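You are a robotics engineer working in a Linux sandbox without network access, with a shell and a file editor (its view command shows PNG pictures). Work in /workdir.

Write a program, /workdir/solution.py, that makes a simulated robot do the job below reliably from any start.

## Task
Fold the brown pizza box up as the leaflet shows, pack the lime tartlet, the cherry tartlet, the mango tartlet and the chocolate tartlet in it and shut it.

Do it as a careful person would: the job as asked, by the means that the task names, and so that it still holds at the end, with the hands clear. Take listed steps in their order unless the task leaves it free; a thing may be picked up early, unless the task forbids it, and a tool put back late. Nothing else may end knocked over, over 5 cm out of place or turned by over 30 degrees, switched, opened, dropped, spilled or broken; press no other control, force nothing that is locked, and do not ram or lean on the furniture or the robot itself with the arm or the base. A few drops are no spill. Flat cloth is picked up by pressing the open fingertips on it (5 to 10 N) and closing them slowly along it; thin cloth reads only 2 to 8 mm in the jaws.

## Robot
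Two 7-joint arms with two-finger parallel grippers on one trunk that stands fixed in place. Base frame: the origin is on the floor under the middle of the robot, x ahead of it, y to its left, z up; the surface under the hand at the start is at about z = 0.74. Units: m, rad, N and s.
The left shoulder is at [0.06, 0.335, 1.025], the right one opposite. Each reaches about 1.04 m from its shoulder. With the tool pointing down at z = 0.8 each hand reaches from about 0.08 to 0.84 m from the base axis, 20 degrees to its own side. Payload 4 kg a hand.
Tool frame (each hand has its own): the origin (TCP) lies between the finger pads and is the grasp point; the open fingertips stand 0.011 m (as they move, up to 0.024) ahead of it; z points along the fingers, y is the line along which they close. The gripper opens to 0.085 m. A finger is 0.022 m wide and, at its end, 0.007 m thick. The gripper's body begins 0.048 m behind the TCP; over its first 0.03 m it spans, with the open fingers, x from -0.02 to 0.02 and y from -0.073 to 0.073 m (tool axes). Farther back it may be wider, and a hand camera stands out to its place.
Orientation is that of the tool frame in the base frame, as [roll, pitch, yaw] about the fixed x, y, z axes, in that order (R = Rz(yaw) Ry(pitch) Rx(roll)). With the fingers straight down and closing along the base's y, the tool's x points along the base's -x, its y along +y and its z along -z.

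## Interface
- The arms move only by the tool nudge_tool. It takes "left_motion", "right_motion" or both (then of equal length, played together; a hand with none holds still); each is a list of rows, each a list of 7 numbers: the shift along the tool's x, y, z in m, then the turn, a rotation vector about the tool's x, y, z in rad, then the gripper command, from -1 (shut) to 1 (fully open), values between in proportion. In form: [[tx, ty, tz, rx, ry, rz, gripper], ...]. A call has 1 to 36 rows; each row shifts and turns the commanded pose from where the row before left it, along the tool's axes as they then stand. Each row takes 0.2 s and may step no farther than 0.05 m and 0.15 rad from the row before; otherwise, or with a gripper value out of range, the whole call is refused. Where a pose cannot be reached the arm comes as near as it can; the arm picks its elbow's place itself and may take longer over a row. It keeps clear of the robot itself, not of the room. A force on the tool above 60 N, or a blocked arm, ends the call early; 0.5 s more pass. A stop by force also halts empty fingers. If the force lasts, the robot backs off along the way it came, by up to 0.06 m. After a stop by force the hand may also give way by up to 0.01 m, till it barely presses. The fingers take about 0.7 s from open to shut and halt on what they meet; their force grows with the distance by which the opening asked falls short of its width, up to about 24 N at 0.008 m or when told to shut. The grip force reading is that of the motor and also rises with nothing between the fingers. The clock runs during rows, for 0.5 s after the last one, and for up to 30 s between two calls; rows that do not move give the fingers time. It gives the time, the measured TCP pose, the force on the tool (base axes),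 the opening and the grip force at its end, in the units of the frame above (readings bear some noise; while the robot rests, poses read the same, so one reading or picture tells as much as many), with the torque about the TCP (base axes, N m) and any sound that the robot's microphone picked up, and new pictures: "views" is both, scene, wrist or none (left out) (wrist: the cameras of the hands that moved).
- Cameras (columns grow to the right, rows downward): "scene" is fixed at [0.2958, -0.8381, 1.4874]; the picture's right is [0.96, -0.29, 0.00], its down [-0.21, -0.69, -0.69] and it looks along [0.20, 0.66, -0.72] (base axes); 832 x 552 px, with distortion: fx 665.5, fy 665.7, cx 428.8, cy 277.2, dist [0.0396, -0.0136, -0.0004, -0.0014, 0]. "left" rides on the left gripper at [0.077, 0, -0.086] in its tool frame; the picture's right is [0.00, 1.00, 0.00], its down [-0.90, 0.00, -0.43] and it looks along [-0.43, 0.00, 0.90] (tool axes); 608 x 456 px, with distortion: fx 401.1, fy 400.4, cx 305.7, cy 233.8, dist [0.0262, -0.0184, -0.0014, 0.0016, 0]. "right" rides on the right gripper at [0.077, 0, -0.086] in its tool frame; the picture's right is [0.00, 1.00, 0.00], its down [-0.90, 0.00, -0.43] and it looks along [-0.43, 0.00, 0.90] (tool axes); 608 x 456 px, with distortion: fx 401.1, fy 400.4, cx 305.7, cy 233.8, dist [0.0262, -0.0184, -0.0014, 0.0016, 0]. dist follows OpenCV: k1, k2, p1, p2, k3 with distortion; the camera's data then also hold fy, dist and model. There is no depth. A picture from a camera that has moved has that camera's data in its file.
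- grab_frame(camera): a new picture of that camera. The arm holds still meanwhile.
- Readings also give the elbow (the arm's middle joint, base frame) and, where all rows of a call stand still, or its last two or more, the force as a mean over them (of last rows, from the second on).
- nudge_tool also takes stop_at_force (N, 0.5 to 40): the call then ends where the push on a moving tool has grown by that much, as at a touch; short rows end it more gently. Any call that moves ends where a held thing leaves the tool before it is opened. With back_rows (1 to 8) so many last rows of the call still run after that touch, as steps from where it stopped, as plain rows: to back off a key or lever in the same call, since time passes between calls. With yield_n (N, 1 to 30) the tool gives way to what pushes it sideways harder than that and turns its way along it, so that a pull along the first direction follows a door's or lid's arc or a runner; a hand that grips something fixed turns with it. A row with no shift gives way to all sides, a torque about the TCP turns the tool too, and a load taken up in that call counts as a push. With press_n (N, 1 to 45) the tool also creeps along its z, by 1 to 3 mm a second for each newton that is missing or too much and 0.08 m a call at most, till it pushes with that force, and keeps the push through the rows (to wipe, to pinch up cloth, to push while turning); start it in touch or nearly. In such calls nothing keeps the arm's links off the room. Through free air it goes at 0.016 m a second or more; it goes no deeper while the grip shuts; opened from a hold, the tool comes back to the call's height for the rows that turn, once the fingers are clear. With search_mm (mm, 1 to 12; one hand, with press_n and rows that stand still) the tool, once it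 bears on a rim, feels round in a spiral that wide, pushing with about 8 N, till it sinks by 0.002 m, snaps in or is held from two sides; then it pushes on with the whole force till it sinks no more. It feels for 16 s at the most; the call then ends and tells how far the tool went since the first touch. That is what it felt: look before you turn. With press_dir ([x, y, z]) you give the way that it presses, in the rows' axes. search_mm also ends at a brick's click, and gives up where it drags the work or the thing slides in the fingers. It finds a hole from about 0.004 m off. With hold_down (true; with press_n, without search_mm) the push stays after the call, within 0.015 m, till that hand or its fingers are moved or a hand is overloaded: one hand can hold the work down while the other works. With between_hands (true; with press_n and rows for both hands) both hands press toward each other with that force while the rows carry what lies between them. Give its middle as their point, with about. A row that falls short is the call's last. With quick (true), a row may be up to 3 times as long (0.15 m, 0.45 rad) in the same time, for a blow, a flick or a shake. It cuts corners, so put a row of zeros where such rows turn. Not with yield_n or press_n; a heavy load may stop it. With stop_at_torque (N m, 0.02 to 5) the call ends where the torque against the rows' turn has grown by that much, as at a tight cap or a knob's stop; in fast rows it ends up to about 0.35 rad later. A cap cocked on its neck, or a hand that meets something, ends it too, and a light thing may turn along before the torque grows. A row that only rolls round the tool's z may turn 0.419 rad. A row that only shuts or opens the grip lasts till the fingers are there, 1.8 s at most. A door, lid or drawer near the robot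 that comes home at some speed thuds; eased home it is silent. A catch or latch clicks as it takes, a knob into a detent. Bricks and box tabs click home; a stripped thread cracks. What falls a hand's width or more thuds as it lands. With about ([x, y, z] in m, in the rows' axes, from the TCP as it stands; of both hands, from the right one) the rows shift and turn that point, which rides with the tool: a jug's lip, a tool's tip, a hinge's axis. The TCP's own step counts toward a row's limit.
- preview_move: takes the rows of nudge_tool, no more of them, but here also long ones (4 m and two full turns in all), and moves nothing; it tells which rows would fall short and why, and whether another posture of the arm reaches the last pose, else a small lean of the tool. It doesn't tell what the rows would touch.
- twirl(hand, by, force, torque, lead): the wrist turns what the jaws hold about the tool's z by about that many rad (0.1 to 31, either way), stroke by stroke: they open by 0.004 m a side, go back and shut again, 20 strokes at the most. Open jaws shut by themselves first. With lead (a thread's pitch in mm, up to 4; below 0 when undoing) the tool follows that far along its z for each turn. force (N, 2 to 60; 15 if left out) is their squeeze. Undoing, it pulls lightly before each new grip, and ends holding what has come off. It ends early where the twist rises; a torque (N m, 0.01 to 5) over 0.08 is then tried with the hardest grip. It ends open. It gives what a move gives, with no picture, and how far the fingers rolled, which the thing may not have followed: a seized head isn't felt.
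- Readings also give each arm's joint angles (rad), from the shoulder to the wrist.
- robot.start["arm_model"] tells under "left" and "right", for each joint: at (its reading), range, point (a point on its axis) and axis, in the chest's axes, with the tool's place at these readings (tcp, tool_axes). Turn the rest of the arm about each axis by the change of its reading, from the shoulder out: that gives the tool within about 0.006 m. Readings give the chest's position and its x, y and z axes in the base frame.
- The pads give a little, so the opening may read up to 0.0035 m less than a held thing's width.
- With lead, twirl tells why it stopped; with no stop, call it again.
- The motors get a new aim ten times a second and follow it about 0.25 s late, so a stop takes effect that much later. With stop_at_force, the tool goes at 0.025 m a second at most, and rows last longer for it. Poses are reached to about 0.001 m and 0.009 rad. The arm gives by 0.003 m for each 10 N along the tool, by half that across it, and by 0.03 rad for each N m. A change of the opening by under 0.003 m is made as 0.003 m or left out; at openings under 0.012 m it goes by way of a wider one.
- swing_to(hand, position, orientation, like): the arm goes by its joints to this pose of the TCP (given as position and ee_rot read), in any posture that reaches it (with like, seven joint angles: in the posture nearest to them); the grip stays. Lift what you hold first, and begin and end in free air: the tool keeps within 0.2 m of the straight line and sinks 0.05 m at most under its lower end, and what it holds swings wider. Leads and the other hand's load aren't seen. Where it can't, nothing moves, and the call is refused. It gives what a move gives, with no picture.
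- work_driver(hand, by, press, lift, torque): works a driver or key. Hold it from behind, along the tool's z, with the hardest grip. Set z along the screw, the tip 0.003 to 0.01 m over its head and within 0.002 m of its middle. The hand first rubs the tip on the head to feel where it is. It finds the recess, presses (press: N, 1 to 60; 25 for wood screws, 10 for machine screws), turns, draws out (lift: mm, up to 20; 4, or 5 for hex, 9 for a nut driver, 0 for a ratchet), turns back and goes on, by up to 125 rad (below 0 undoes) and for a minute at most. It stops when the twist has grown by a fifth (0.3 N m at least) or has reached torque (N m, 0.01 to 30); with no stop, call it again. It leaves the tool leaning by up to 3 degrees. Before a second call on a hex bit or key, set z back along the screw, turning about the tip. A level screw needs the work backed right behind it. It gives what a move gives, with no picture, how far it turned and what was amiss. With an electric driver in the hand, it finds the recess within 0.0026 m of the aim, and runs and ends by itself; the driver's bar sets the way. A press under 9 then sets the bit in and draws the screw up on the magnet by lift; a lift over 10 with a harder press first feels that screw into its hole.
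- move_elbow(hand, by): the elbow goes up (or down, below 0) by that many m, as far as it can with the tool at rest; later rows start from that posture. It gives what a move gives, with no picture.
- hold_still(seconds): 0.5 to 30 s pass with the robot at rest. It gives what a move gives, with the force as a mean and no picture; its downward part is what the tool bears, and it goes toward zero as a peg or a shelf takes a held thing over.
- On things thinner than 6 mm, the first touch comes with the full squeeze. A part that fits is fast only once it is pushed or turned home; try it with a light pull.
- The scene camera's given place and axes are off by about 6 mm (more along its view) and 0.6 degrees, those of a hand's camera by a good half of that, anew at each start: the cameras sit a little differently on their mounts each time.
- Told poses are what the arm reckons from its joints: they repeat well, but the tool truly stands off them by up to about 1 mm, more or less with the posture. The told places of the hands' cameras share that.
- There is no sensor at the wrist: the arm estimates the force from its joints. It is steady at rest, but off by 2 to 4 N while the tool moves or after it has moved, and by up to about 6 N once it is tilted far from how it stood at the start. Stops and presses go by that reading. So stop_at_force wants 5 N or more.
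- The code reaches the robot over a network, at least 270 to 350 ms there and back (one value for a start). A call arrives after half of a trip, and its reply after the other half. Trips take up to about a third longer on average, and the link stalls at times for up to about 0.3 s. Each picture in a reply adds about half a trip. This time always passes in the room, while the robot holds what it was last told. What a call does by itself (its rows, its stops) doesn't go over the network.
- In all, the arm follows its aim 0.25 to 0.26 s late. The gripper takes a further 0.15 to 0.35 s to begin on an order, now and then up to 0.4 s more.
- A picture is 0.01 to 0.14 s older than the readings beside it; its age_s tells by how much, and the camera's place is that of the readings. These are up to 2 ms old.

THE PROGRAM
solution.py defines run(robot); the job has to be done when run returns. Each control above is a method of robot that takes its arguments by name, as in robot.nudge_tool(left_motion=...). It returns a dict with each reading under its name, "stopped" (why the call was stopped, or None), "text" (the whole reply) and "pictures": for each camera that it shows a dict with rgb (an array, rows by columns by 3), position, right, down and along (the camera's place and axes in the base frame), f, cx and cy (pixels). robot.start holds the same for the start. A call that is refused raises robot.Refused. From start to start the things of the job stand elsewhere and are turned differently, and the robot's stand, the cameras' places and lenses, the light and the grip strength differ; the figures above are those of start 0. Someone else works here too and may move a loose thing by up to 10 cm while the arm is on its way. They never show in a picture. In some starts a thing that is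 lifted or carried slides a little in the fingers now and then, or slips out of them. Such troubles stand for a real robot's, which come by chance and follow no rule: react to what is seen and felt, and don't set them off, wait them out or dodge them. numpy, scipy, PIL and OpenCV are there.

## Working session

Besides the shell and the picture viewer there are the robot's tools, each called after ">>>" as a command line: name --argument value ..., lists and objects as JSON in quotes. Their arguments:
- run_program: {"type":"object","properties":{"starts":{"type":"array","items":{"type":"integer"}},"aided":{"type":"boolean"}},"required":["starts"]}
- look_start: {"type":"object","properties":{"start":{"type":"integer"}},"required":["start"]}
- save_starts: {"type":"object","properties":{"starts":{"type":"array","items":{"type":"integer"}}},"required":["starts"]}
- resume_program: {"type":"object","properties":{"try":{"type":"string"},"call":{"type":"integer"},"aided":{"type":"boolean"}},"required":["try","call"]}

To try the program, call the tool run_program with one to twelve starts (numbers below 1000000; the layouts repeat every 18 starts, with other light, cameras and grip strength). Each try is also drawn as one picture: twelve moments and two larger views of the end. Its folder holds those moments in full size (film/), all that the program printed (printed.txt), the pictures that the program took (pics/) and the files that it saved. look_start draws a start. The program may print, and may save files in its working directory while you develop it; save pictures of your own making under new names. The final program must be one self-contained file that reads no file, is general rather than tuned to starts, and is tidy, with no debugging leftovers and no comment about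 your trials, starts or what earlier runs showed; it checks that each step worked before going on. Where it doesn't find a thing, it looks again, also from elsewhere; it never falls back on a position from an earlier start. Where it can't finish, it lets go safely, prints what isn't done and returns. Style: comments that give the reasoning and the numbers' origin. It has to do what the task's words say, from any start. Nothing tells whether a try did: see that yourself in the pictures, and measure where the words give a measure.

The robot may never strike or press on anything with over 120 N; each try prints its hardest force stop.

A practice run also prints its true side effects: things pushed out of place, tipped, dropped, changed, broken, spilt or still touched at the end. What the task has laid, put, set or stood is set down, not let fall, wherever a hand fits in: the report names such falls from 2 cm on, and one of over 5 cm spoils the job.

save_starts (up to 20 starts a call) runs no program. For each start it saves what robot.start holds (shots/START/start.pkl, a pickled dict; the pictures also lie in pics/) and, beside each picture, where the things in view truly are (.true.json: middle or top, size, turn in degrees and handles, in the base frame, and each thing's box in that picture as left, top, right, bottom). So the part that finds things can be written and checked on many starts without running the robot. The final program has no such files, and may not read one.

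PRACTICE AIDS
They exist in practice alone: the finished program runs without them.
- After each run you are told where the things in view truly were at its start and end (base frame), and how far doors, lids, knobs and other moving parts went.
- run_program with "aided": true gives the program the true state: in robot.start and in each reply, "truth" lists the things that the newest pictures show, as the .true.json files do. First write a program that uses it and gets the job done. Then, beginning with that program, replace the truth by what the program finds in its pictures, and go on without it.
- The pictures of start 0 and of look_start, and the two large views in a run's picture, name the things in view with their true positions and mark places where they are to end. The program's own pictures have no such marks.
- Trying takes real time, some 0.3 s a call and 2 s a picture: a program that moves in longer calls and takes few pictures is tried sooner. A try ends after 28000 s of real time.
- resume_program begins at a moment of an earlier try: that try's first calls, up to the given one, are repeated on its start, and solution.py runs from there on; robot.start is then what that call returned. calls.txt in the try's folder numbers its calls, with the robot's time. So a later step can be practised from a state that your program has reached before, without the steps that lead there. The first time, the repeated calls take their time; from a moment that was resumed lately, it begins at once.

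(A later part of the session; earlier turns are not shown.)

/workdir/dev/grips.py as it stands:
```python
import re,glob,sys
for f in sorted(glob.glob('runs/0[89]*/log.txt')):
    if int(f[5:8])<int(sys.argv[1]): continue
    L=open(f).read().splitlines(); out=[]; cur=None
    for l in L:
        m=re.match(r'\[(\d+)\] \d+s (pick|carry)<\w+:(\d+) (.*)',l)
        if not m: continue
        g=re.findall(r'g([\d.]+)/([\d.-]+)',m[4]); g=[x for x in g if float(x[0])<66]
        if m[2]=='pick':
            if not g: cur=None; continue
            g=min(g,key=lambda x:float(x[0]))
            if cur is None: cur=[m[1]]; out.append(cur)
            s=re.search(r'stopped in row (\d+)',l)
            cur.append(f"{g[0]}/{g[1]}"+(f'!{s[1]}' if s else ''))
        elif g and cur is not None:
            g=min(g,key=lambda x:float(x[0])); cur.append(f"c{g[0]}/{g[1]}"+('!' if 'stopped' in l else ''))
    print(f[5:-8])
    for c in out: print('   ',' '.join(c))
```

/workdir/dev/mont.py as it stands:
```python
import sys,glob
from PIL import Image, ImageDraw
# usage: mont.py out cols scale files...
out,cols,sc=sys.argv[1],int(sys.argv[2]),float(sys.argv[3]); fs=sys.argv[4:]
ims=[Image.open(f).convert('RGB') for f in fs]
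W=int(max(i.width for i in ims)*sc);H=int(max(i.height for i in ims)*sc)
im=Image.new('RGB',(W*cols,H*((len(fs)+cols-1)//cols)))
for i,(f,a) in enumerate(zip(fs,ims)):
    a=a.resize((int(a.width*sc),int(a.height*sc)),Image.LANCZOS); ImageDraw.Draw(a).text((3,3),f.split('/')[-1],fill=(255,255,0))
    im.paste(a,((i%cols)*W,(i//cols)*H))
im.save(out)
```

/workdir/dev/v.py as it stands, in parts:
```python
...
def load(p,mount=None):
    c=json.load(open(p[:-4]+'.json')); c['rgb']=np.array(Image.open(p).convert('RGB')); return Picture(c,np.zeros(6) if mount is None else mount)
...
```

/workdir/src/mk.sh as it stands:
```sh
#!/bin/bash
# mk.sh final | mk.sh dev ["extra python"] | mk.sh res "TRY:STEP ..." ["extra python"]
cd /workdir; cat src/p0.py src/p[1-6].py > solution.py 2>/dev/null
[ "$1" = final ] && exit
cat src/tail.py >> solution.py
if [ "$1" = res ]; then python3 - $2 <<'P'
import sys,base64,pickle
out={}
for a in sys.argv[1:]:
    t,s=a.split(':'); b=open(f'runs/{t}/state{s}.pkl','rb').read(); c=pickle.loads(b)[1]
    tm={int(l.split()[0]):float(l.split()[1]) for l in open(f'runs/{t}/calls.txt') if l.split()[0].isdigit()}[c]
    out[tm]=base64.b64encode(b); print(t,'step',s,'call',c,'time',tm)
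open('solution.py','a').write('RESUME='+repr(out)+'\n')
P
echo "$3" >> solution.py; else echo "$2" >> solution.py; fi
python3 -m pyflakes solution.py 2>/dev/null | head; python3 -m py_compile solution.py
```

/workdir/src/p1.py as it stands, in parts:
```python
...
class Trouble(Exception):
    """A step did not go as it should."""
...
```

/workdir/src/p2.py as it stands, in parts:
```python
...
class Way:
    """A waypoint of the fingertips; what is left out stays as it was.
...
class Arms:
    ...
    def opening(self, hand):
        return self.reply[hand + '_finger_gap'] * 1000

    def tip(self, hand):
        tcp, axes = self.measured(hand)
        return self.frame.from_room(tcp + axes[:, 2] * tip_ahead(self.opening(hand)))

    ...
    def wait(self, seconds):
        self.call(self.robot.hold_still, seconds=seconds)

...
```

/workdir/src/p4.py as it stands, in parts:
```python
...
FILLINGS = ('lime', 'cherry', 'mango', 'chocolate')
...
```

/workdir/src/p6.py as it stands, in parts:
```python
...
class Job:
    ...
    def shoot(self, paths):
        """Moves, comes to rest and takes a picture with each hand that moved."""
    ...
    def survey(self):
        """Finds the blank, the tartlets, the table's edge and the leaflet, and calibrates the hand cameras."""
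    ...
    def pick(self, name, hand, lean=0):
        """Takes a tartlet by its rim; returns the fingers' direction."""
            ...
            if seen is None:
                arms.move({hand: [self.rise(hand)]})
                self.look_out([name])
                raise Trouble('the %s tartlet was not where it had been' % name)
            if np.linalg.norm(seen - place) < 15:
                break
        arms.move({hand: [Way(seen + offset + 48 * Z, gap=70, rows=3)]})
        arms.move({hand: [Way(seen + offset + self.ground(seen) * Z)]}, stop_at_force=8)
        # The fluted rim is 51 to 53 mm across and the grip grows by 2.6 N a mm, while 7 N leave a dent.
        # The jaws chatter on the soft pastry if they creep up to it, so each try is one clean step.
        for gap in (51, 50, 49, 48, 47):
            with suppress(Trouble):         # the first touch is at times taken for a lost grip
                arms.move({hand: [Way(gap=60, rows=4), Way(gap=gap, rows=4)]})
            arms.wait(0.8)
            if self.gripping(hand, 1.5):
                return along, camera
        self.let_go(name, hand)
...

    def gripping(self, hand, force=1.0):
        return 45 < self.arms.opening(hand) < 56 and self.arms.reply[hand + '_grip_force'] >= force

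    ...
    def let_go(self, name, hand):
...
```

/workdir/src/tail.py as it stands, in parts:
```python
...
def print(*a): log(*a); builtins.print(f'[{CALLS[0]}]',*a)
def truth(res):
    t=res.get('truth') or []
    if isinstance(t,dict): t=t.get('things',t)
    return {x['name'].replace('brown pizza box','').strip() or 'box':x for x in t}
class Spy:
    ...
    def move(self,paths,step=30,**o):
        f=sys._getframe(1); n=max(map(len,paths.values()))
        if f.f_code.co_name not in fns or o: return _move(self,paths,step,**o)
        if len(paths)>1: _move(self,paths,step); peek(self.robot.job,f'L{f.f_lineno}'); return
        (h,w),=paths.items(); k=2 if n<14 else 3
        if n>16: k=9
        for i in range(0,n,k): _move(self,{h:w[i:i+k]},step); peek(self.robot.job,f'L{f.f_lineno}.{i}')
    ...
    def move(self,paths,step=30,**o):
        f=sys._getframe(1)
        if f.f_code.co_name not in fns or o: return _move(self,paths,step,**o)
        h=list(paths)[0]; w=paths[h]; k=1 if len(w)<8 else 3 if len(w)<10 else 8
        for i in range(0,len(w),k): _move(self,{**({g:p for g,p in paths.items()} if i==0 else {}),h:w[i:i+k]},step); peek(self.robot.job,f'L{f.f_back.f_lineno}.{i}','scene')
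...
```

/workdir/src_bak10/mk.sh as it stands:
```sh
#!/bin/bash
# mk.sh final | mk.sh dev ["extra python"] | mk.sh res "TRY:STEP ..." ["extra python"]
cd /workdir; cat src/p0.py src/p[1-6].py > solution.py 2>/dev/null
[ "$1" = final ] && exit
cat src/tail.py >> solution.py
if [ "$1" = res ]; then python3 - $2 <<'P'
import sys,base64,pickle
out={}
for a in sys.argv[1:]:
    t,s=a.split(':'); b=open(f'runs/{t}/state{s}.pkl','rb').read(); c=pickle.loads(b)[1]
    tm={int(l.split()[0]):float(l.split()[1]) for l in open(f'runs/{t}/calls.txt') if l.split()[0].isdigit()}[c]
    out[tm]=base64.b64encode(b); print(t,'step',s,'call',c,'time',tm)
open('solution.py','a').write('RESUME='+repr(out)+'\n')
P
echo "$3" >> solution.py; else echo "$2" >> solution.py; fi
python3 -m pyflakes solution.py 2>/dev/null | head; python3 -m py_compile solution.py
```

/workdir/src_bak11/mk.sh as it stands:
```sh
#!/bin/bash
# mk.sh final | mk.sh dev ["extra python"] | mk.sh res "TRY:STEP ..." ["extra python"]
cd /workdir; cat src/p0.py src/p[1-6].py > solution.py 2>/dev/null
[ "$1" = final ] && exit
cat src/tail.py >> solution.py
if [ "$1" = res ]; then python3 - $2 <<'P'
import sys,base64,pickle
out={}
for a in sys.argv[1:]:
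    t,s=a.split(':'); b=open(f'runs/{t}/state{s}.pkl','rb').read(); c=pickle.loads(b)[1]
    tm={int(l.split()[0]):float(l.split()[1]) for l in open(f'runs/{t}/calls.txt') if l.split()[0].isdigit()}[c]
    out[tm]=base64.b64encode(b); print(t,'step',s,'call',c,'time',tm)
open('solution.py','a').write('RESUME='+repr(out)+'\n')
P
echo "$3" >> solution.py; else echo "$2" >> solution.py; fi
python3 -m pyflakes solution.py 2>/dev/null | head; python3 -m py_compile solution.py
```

```bash
cd /workdir; ls runs/090_start210/pics | grep png | tr '\n' ' '; cat runs/090_start210/calls.txt | awk '{printf "%s:%s%s ", $1,$2,($4=="hold_still"?"H":"")}'; echo; grep -n "STEP 1 " -A22 runs/091_start210/log.txt | cut -c1-200
```

```text
000_left.png 000_right.png 000_scene.png 001_left.png 001_right.png 002_left.png 002_right.png 004_left.png 004_right.png 008_left.png 021_left.png 021_right.png 028_left.png 028_right.png 031_left.png 034_left.png 034_right.png 035_left.png 035_right.png 038_left.png 038_right.png 041_left.png 044_left.png 044_right.png 045_left.png 045_right.png 048_left.png 048_right.png 051_left.png 053_left.png 053_right.png 055_left.png 055_right.png 1:1.6 2:10.6 3:15.8 4:21.0 5:25.1 6:27.4 7:30.1 8:33.2 9:34.8H 10:36.4 11:38.1 12:40.4 13:42.1 14:43.8 15:47.6 16:53.0 17:61.1 18:62.3 19:66.0 20:71.4 21:75.5 22:77.4 23:81.0 24:84.2 25:86.7 26:88.5 27:93.7 28:97.7 29:99.7 30:103.3 31:106.5 32:108.9 33:110.8 34:116.1 35:120.1 36:122.0 37:125.7 38:129.1 39:131.4 
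9:[3] STEP 1 slide the blank into reach
10-[4] 21s pick<make_room:872 l[600.  329.8 349.9] F[ 0.6  0.  -0.3] r[ 430.3 -429.7  260.3] F[-0.7 -0.2  1.4]
11-[5] 25s shoot<pick:754 l[439.9 304.1  62.9] F[ 0.3 -1.5  0.1] g84.7/0.1 r[ 430.5 -429.6  260.3] F[ 2.5 -0.3  0. ]
12-[6] 27s pick<make_room:888 l[438.6 303.9  52.2] F[-1.1  0.8 -0.5] g69.9/0.0 r[ 430.5 -429.5  260.2] F[ 2.5 -0.3  0.2]
13-[7] 30s pick<make_room:889 l[438.2 303.9   4.5] F[-2.3 -0.6 -1.3] g69.9/0.3 r[ 430.5 -429.5  260.2] F[ 2.5 -0.2  0. ]
14-[8] 33s pick<make_room:894 l[438.4 304.2   4.3] F[ 0.5 -2.1  1.8] g51.9/1.2 r[ 430.5 -429.5  260.2] F[ 2.4 -0.3  0.1]
15-[9] 34s pick<make_room:895 l[438.3 304.1   4.2] F[ 0.6 -2.2  1.9] g51.9/1.7 r[ 430.5 -429.5  260.2] F[ 2.5 -0.3  0.2]
16-[10] 36s carry<make_room:917 l[422.3 312.6  23. ] F[-0.7 -1.1  1. ] g51.9/1.1 r[ 430.6 -429.5  260.2] F[ 2.4 -0.2  0.2]
17-[11] 38s carry<make_room:924 l[422.1 312.2   4.3] F[-1.6 -0.8 -1.3] g51.9/1.3 r[ 430.5 -429.5  260.2] F[ 2.4 -0.2  0.1]
18-[12] 40s let_go<carry:947 l[422.  312.1   3.7] F[-0.9 -0.5  0. ] g62.9/0.1 r[ 430.5 -429.5  260.2] F[ 2.5 -0.2  0.1]
19-[13] 42s let_go<carry:948 l[422.5 312.   69.2] F[ 0.2 -0.4  0.1] g62.9/0.1 r[ 430.6 -429.5  260.2] F[ 1.9 -0.9  0.5]
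20-[14] 45s shoot<shoot_box:754 l[640.6 222.9 229.5] F[0.  0.3 0.8] r[564.  -92.5 230.2] F[-0.4  0.3  1. ]
21-[14]   refine 0.99 [578.5 -31.5 -13.7] {}
22-[14]   LOOK box[578.5 -31.5 -13.7] bias0.0 | 
23-[15] 50s slide_blank<place_blank:1035 l[489.  151.3 100. ] F[-1.7  0.2  0.1] r[ 642.4 -215.5  100.3] F[-0.3 -0.6  0.2]
24-[16] 58s slide_blank<place_blank:1036 l[414.2  77.4  27.4] F[-1.8 -0.5 -0.4] r[ 639.2 -235.    27.6] F[ 1.1 -1.   1.1]
25-[17] 60s slide_blank<place_blank:1036 l[414.   77.7  70.3] F[-0.8  0.4  2.3] r[ 639.3 -235.2   70.5] F[ 1.1 -0.3  0.5]
26-[18] 64s shoot<shoot_box:754 l[537.  187.2 229.3] F[ 0.6 -1.3  2.1] r[ 537.2 -137.3  230.5] F[0.5 0.3 0.4]
27-[18]   refine 0.99 [535.3 -73.3   0.6] {}
28-[18]   LOOK box[535.3 -73.3   0.6] bias0.0 | 
29-[18] END 1 64s box[535.3 -73.3   0.6]
30-[18] STEP 2 fold the near side
31-[19] 68s approach<start_fold:1063 l[-152.9  115.1  121. ] F[ 0.9 -0.3  0.3] r[  40.5 -115.   119.8] F[ 0.1 -0.1  0.5]
```

View /workdir/runs/090_start210/film.png

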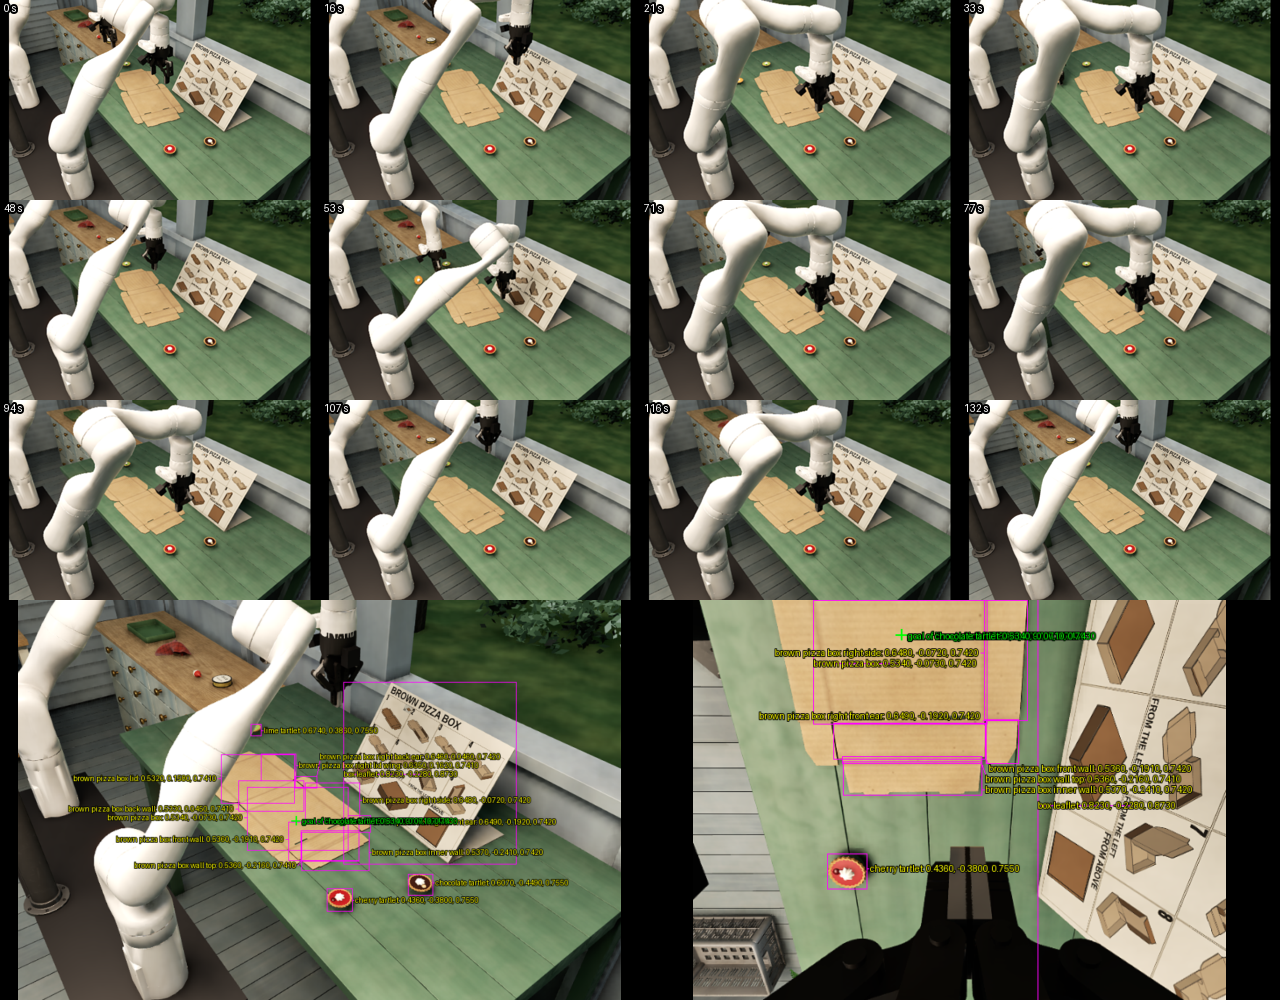

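```bash
cd /workdir; P=runs/090_start210/pics; python3 dev/mont.py dev/o.png 3 1 $P/008_left.png $P/021_left.png $P/028_left.png $P/031_left.png $P/034_left.png $P/041_left.png
```

```text
(no output)
```

View /workdir/dev/o.png

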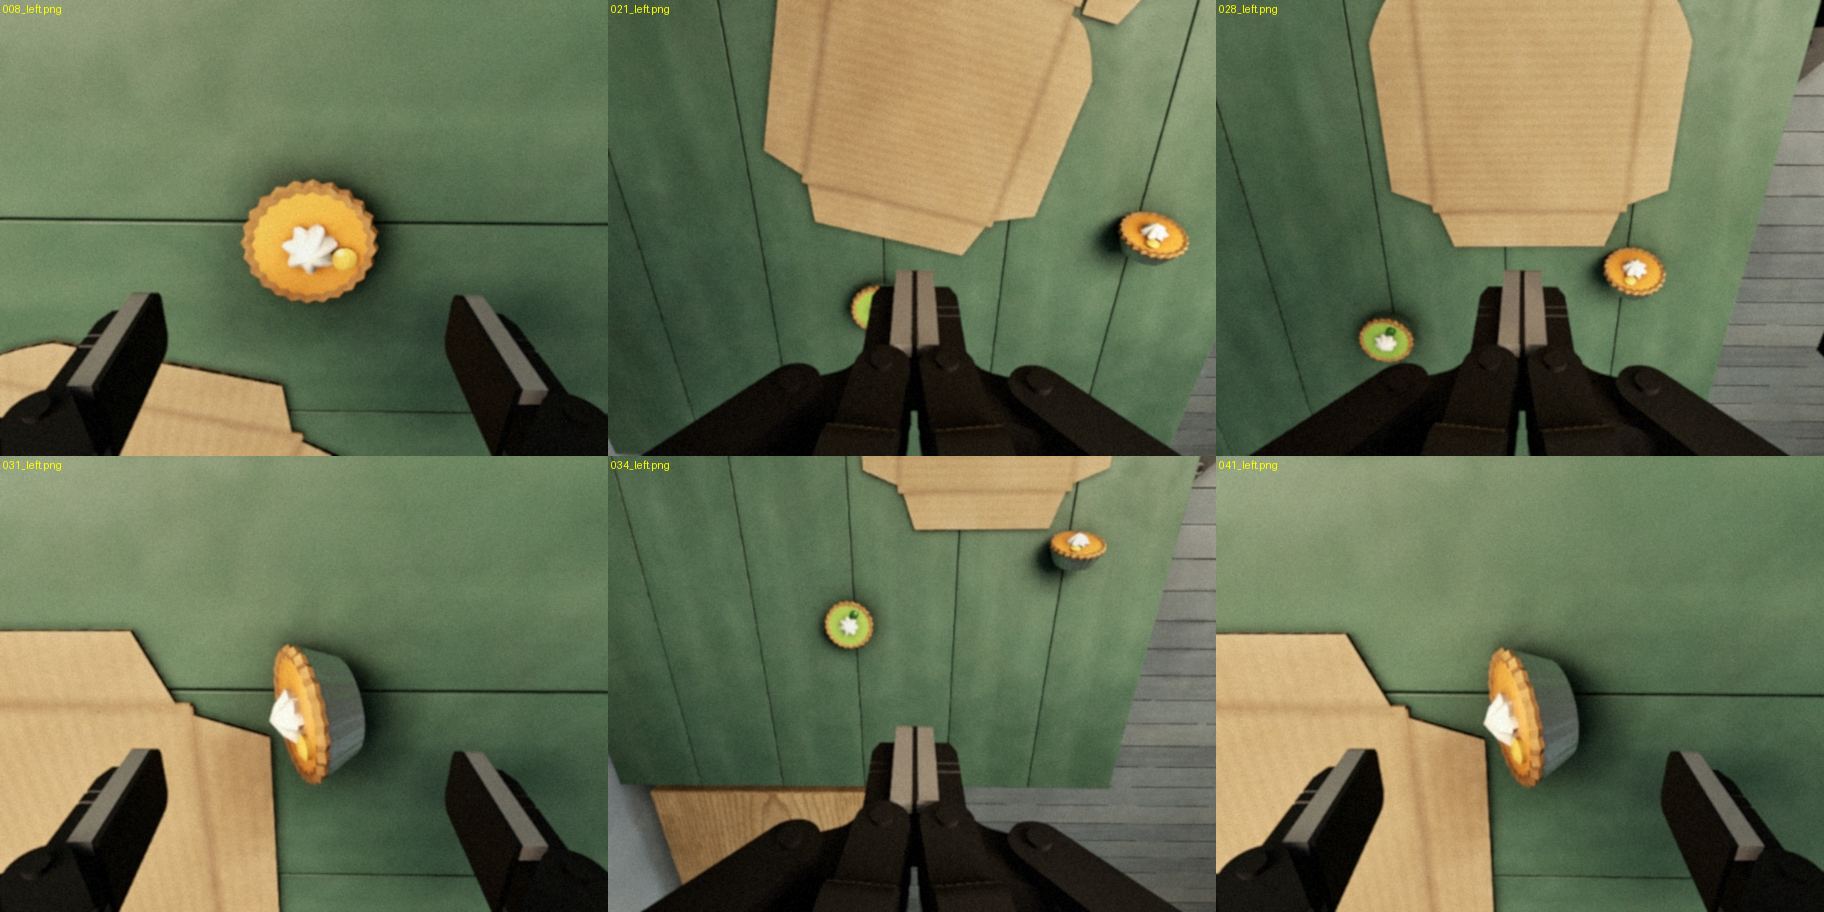

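```bash
cd /workdir; for r in runs/08[0-9]_start* runs/091*; do [ -f $r/calls.txt ] || continue; echo -n "${r:5}: "; awk '{printf "%s", ($4=="hold_still"?"H":".")}' $r/calls.txt | grep -o "\(\.H\)\{2,\}" | awk '{printf "%d ", length($0)/2}'; echo -n " | "; done; echo; A=runs/090_start198/pics; B=runs/090_start205/pics; python3 dev/mont.py dev/o.png 3 1 $A/212_right.png $A/232_left.png $A/258_left.png $B/210_right.png $B/228_left.png $B/260_right.png
```

```text
080_start46: 3  | 081_start32:  | 082_start32:  | 083_start32:  | 084_start32:  | 085_start36: 2 2 2 2  | 085_start37: 2 2  | 085_start38: 2 2  | 085_start39: 2 3 2 3 3 2  | 085_start41: 2 4 2  | 085_start43: 2 2 2 2 2  | 085_start50: 2 2  | 085_start64: 2  | 086_start37:  | 087_start37:  | 088_start37: 2 2 2  | 089_start40: 2 2 2  | 089_start42: 2  | 089_start44: 2 2  | 089_start47: 2 2  | 089_start51: 2 2 2  | 089_start52: 2 2 2 2  | 089_start53: 2  | 089_start57: 2 2 2  | 091_start198: 2 2 2  | 091_start203:  | 091_start205: 2 2  | 091_start210: 2 2  | 
```

View /workdir/dev/o.png

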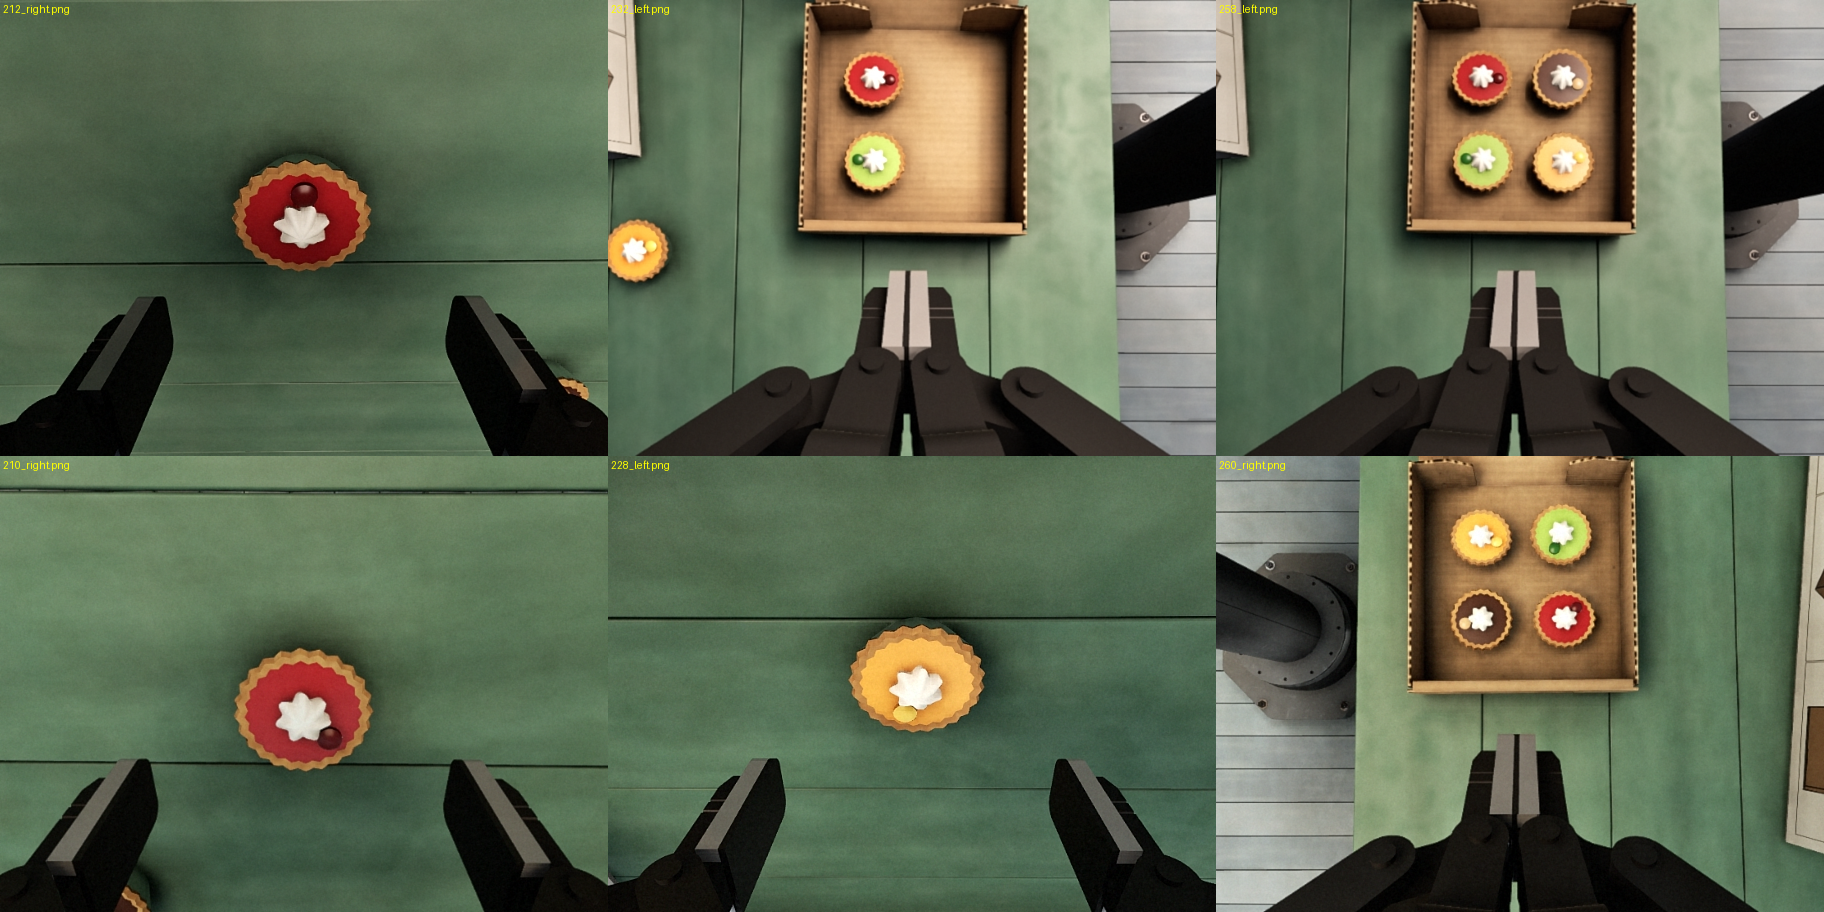

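```bash
cd /workdir; python3 dev/grips.py 80 | awk '/^0/{h=$0;next} {n=0; for(i=2;i<=NF;i++) if($i !~ /^c/) n++; if(n>4) print h,$0}'; ls -t dev | head -40 | tr '\n' ' '; grep -l "grip_force" runs/0[6-8]*/solution.py | head -0; ls runs | sed 's/_start.*//' | uniq | tr '\n' ' '; for f in runs/0[67]*/printed.txt runs/08*/printed.txt; do grep -q -i "gap\|g5[0-9]" $f && echo $f; done
```

```text
085_start39     142 51.4/0.2 51.4/0.6 50.7/0.0!8 50.7/0.1 50.0/2.0 50.0/1.7 c50.0/1.3 c50.0/1.3
085_start39     186 53.6/0.0!8 51.4/1.3 51.1/1.5 51.1/1.3 50.7/2.2 50.7/2.5 c50.7/2.4 c50.7/3.4
085_start39     201 51.1/0.1 51.1/0.1 50.3/1.0 50.3/0.7 49.2/3.3 49.2/3.0 c49.2/2.4 c49.2/3.0
085_start41     181 60.4/0.6 51.2/0.7 50.4/0.3 50.4/0.3 50.0/1.3 50.0/1.3 48.8/4.2 48.8/4.0 c48.8/3.5 c48.4/4.2
o.png grips.py final_090.py t17.py t16.py t15.py t14.py pk.sh t13.py t12.py t11.py t10.py t9.py t8.py t7.py t6.py lab.py t5.py t4.py t3.py cal.py tt.py x1.py v.py e31.py e30.py f1.py e29.py f2.py e28.py e27.py e26.py e25.py e24.py e23.py e22.py tips.py e21.py b.sh e16.py 002 003 004 005 006 007 008 009 010 011 012 013 014 015 016 017 018 019 020 021 022 023 024 025 026 027 028 029 030 031 032 033 034 035 036 037 038 039 040 041 042 043 044 045 046 047 048 049 050 051 052 053 054 055 056 057 058 059 060 061 062 063 064 065 066 067 068 069 070 071 072 075 076 077 078 079 080 081 082 083 084 085 086 087 088 089 090 091 runs/061_start0/printed.txt
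runs/061_start15/printed.txt
runs/061_start16/printed.txt
runs/061_start3/printed.txt
runs/061_start5/printed.txt
runs/062_start7/printed.txt
```

```bash
cd /workdir; python3 - <<'E'
import json,glob
d=json.load(open(glob.glob('shots/100/pics/*scene.true.json')[0] if glob.glob('shots/100/pics/*scene.true.json') else glob.glob('shots/100/**/*.true.json',recursive=True)[0]))
d=d.get('things',d) if isinstance(d,dict) else d
for x in d:
    if 'tartlet' in x['name']: print(x)
E
head -c 2500 runs/062_start7/printed.txt; echo; head -c 1500 runs/061_start0/printed.txt; ls runs | grep "^07"; for f in runs/06[5-9]*/log.txt runs/07*/log.txt; do n=$(grep -c "g[45][0-9]\.[0-9]/\([5-9]\.\|[1-9][0-9]\)" $f); [ $n -gt 0 ] && echo $f $n $(grep -o "g[45][0-9]\.[0-9]/\([5-9]\.[0-9]\|[1-9][0-9]\.[0-9]\)" $f | head -8); done
```

```text
{'name': 'lime tartlet', 'centre': [0.637, 0.361, 0.755], 'size': [0.054, 0.054, 0.03], 'yaw': 104.0, 'tilt': 0, 'foot_top_z': [0.74, 0.77], 'box': [288, 166, 321, 185]}
{'name': 'cherry tartlet', 'centre': [0.55, -0.293, 0.755], 'size': [0.054, 0.054, 0.03], 'yaw': -65.0, 'tilt': 0, 'foot_top_z': [0.74, 0.77], 'box': [467, 459, 521, 509]}
{'name': 'mango tartlet', 'centre': [0.816, 0.283, 0.755], 'size': [0.054, 0.054, 0.03], 'yaw': -19.0, 'tilt': 0, 'foot_top_z': [0.74, 0.77]}
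{'name': 'chocolate tartlet', 'centre': [0.654, -0.352, 0.755], 'size': [0.054, 0.054, 0.03], 'yaw': 143.0, 'tilt': 0, 'foot_top_z': [0.74, 0.77], 'box': [584, 456, 639, 506]}
[-0.55, 0.155, -0.911, 1.532, 0.124, 1.51, 2.78] 1.9 None
[-0.527, 0.162, -0.892, 1.529, 0.126, 1.515, 2.77] 18.5 None
mango 53 (53.199999999999996, 0.0) 53.199999999999996 0.2 [-1.2  0.3 16.1] [0.789, 0.321, 0.755] 0 [0.054, 0.054, 0.03] []
Traceback (most recent call last):
  File "solution.py", line 206, in run
    a.move({h:[Way(gap=g,rows=5)]}); o=a.opening(h),a.reply[h+'_grip_force']
    ~~~~~~^^^^^^^^^^^^^^^^^^^^^^^^^
  File "solution.py", line 185, in move
    raise Trouble('a move ended early (%s)' % (self.reply['stopped'] or 'out of reach'))
<run_path>.Trouble: a move ended early (stopped in row 5 (left hand): the held thing left the tool; the commanded pose is now the measured one)

time_s: 6.8
left_position: [0.4644, -0.022, 0.9934]
left_ee_rot: [3.142, 0.004, -1.571]
left_ft_force: [-0.8, 1.7, -0.5]
left_mean force: [0.2, 1.04, -0.28]
left_moment: [-0.21, -0.04, 0.08]
left_finger_gap: 0.0
left_grip_force: 19.0
left_joint angles: [0.548, 0.606, -0.312, 1.215, 0.182, 1.349, 0.723]
left_elbow: [0.2661, 0.2109, 1.372]
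right_position: [0.4202, -0.3198, 0.9938]
right_ee_rot: [3.14, 0.0, 1.571]
right_ft_force: [1.4, 0.5, -0.8]
right_mean force: [1.63, 0.19, -1.03]
right_moment: [-0.04, 0.24, 0.17]
right_finger_gap: 0.0
right_grip_force: 17.3
right_joint angles: [-0.775, 0.34, -1.042, 1.812, 0.319, 1.169, 1.203]
right_elbow: [0.1512, -0.431, 1.423]
left joints allow a turn about the tool's z of: [2.793, -4.538]
right joints allow a turn about the tool's z of: [4.538, -2.793]
chest position: [0.0, 0.0001, 1.0249]
chest axes: [[1.0, 0.0, 0.0], [0.0, 1.0, 0.0], [0.0, 0.0, 1.0]]
['box', 'lime tartlet', 'inside', 'cherry tartlet', 'mango tartlet', 'chocolate tartlet', 'inner wall', 'wall top', 'front wall', 'right front ear', 'left front ear', 'lid', 'left lid wing', 'right side', 'lid flap', 'back wall', 'right lid wing', 'right back ear', 'left back ear']
070_start1
070_start11
070_start13
070_start7
071_start0
071_start1
071_start11
071_start3
072_start20
072_start22
072_start23
072_start24
072_start26
072_start27
072_start28
072_start30
075_start31
075_start32
075_start33
075_start34
075_start35
075_start45
075_start46
075_start48
076_start46
077_start32
078_start32
079_start46
runs/065_start5/log.txt 3 g52.5/6.4 g52.5/6.9 g52.5/6.3
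runs/067_start3/log.txt 6 g52.7/9.1 g52.7/9.8 g52.7/9.6 g51.3/5.7 g51.3/5.6 g51.3/5.5
runs/067_start4/log.txt 9 g51.6/6.6 g51.6/6.6 g51.6/6.6 g52.8/10.7 g52.8/10.8 g52.8/10.5 g51.6/6.0 g51.6/5.9
runs/068_start1/log.txt 3 g52.0/5.1 g52.0/5.8 g52.0/5.4
runs/068_start7/log.txt 3 g51.2/6.2 g51.2/6.2 g51.2/6.2
runs/069_start1/log.txt 6 g52.0/5.0 g52.4/5.2 g52.0/5.4 g52.0/5.7 g52.0/5.1 g50.8/5.3
runs/069_start7/log.txt 13 g51.2/5.5 g50.8/5.8 g50.8/5.3 g50.8/6.3 g50.8/6.6 g50.8/7.3 g52.0/6.7 g52.0/6.6
runs/070_start1/log.txt 1 g50.4/12.2
runs/070_start11/log.txt 14 g50.8/6.3 g50.4/8.5 g50.0/18.5 g49.1/5.2 g47.3/17.2 g52.7/7.5 g52.7/7.8 g52.7/5.9
runs/070_start13/log.txt 6 g50.8/8.0 g49.7/6.5 g50.0/7.0 g52.1/5.9 g52.1/5.8 g51.6/12.4
runs/070_start7/log.txt 13 g50.4/13.5 g50.8/8.8 g52.0/5.3 g51.2/6.9 g49.6/5.9 g48.8/10.2 g49.2/5.6 g52.4/5.6
runs/071_start1/log.txt 4 g52.0/5.5 g52.0/5.9 g52.0/5.7 g52.0/5.6
runs/071_start11/log.txt 1 g52.5/5.1
runs/071_start3/log.txt 4 g52.7/7.3 g52.7/7.5 g52.7/6.8 g52.7/6.9
runs/072_start20/log.txt 4 g52.8/6.3 g52.8/6.4 g52.8/6.5 g52.8/6.3
runs/072_start22/log.txt 9 g51.5/5.8 g51.5/5.7 g51.5/5.9 g51.5/5.6 g50.7/5.3 g52.6/5.8 g52.6/6.2 g52.6/5.1
runs/072_start23/log.txt 5 g52.6/5.1 g52.9/5.7 g52.9/5.7 g52.9/5.9 g52.9/5.5
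runs/072_start24/log.txt 4 g52.8/5.7 g52.8/5.1 g52.8/5.6 g52.8/5.8
runs/072_start26/log.txt 11 g50.9/6.0 g50.9/5.2 g50.9/5.5 g50.9/5.8 g50.9/5.2 g52.8/6.3 g52.8/6.5 g52.4/6.0
runs/075_start31/log.txt 1 g51.5/14.3
```

```bash
cd /workdir; python3 - <<'E'
s=open('src/p6.py').read()
old=s[s.index("        # The fluted rim is 51 to 53 mm across"):s.index("    def gripping(")]
new='''        if not self.grip(hand):
            self.let_go(name, hand)
            raise Trouble('the %s tartlet is not in the fingers' % name)
        return along, camera

    def grip(self, hand):
        # The fluted rim is 51 to 53 mm across and the grip grows by 2.6 N a mm, while 7 N leave a dent.
        # The jaws chatter on the soft pastry if they creep up to it, so each try is one clean step.
        for gap in (51, 50, 49, 48, 47):
            with suppress(Trouble):         # the first touch is at times taken for a lost grip
                self.arms.move({hand: [Way(gap=60, rows=4), Way(gap=gap, rows=4)]})
            self.arms.wait(0.8)
            if self.gripping(hand, 1.5):
                return True
        return False

'''
open('src/p6.py','w').write(s.replace(old,new))
E
cat > dev/g0.py <<'E'
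def rd(job,h): return f"{job.arms.opening(h):.1f}/{job.arms.reply[h+'_grip_force']}"
def close(job,h,ways,waits=2):
    o=''
    try: job.arms.move({h:ways})
    except Trouble as t: o='!'
    o+=rd(job,h)
    for _ in range(waits): job.arms.wait(0.5); o+=' '+rd(job,h)
    return o
def experiment(plans):
    def EXP(job,first):
        key=round(truth(job.arms.robot.start)['lime tartlet']['centre'][0]*1000) if 'lime tartlet' in truth(job.arms.robot.start) else None
        job.survey(); key=min(plans,key=lambda k:abs(k-job.tartlets['lime'][0])); label,fn=plans[key]; print('PLAN',label)
        for name in FILLINGS:
            h='left' if job.tartlets[name][1]>0 else 'right'
            def grip(hand): print(name[:2],fn(job,hand)); return True
            job.grip=grip
            try:
                g=job.pick(name,h); p=job.tartlets[name]; a=job.arms; t=a.tip(h); o=''
                for w in ([Way(t+20*Z)],[Way(t+20*Z+30*Y),Way(t+20*Z)],[Way(t)]):
                    try: a.move({h:w})
                    except Trouble: o+='!'
                    o+=rd(job,h)+' '
                job.let_go(name,h); job.shoot({h:[Way(gap=85)]}); print('   lift',o,TR.get(name+' tartlet',{}).get('size'),TR.get(name+' tartlet',{}).get('tilt'))
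            except Trouble as t: print(t)
        return False
    return EXP
single=lambda g: (f'single {g}',lambda job,h: close(job,h,[Way(gap=60,rows=4),Way(gap=g,rows=4)],4))
loop=lambda gs: (f'loop {gs}',lambda job,h: ' | '.join(close(job,h,[Way(gap=60,rows=4),Way(gap=g,rows=4)],1) for g in gs))
E
src/mk.sh dev "$(cat dev/g0.py)
EXP=experiment({431:single(47),761:single(49),624:loop([51]*6),529:loop([51,50,49,48,47])})"
```

```text
(no output)
```

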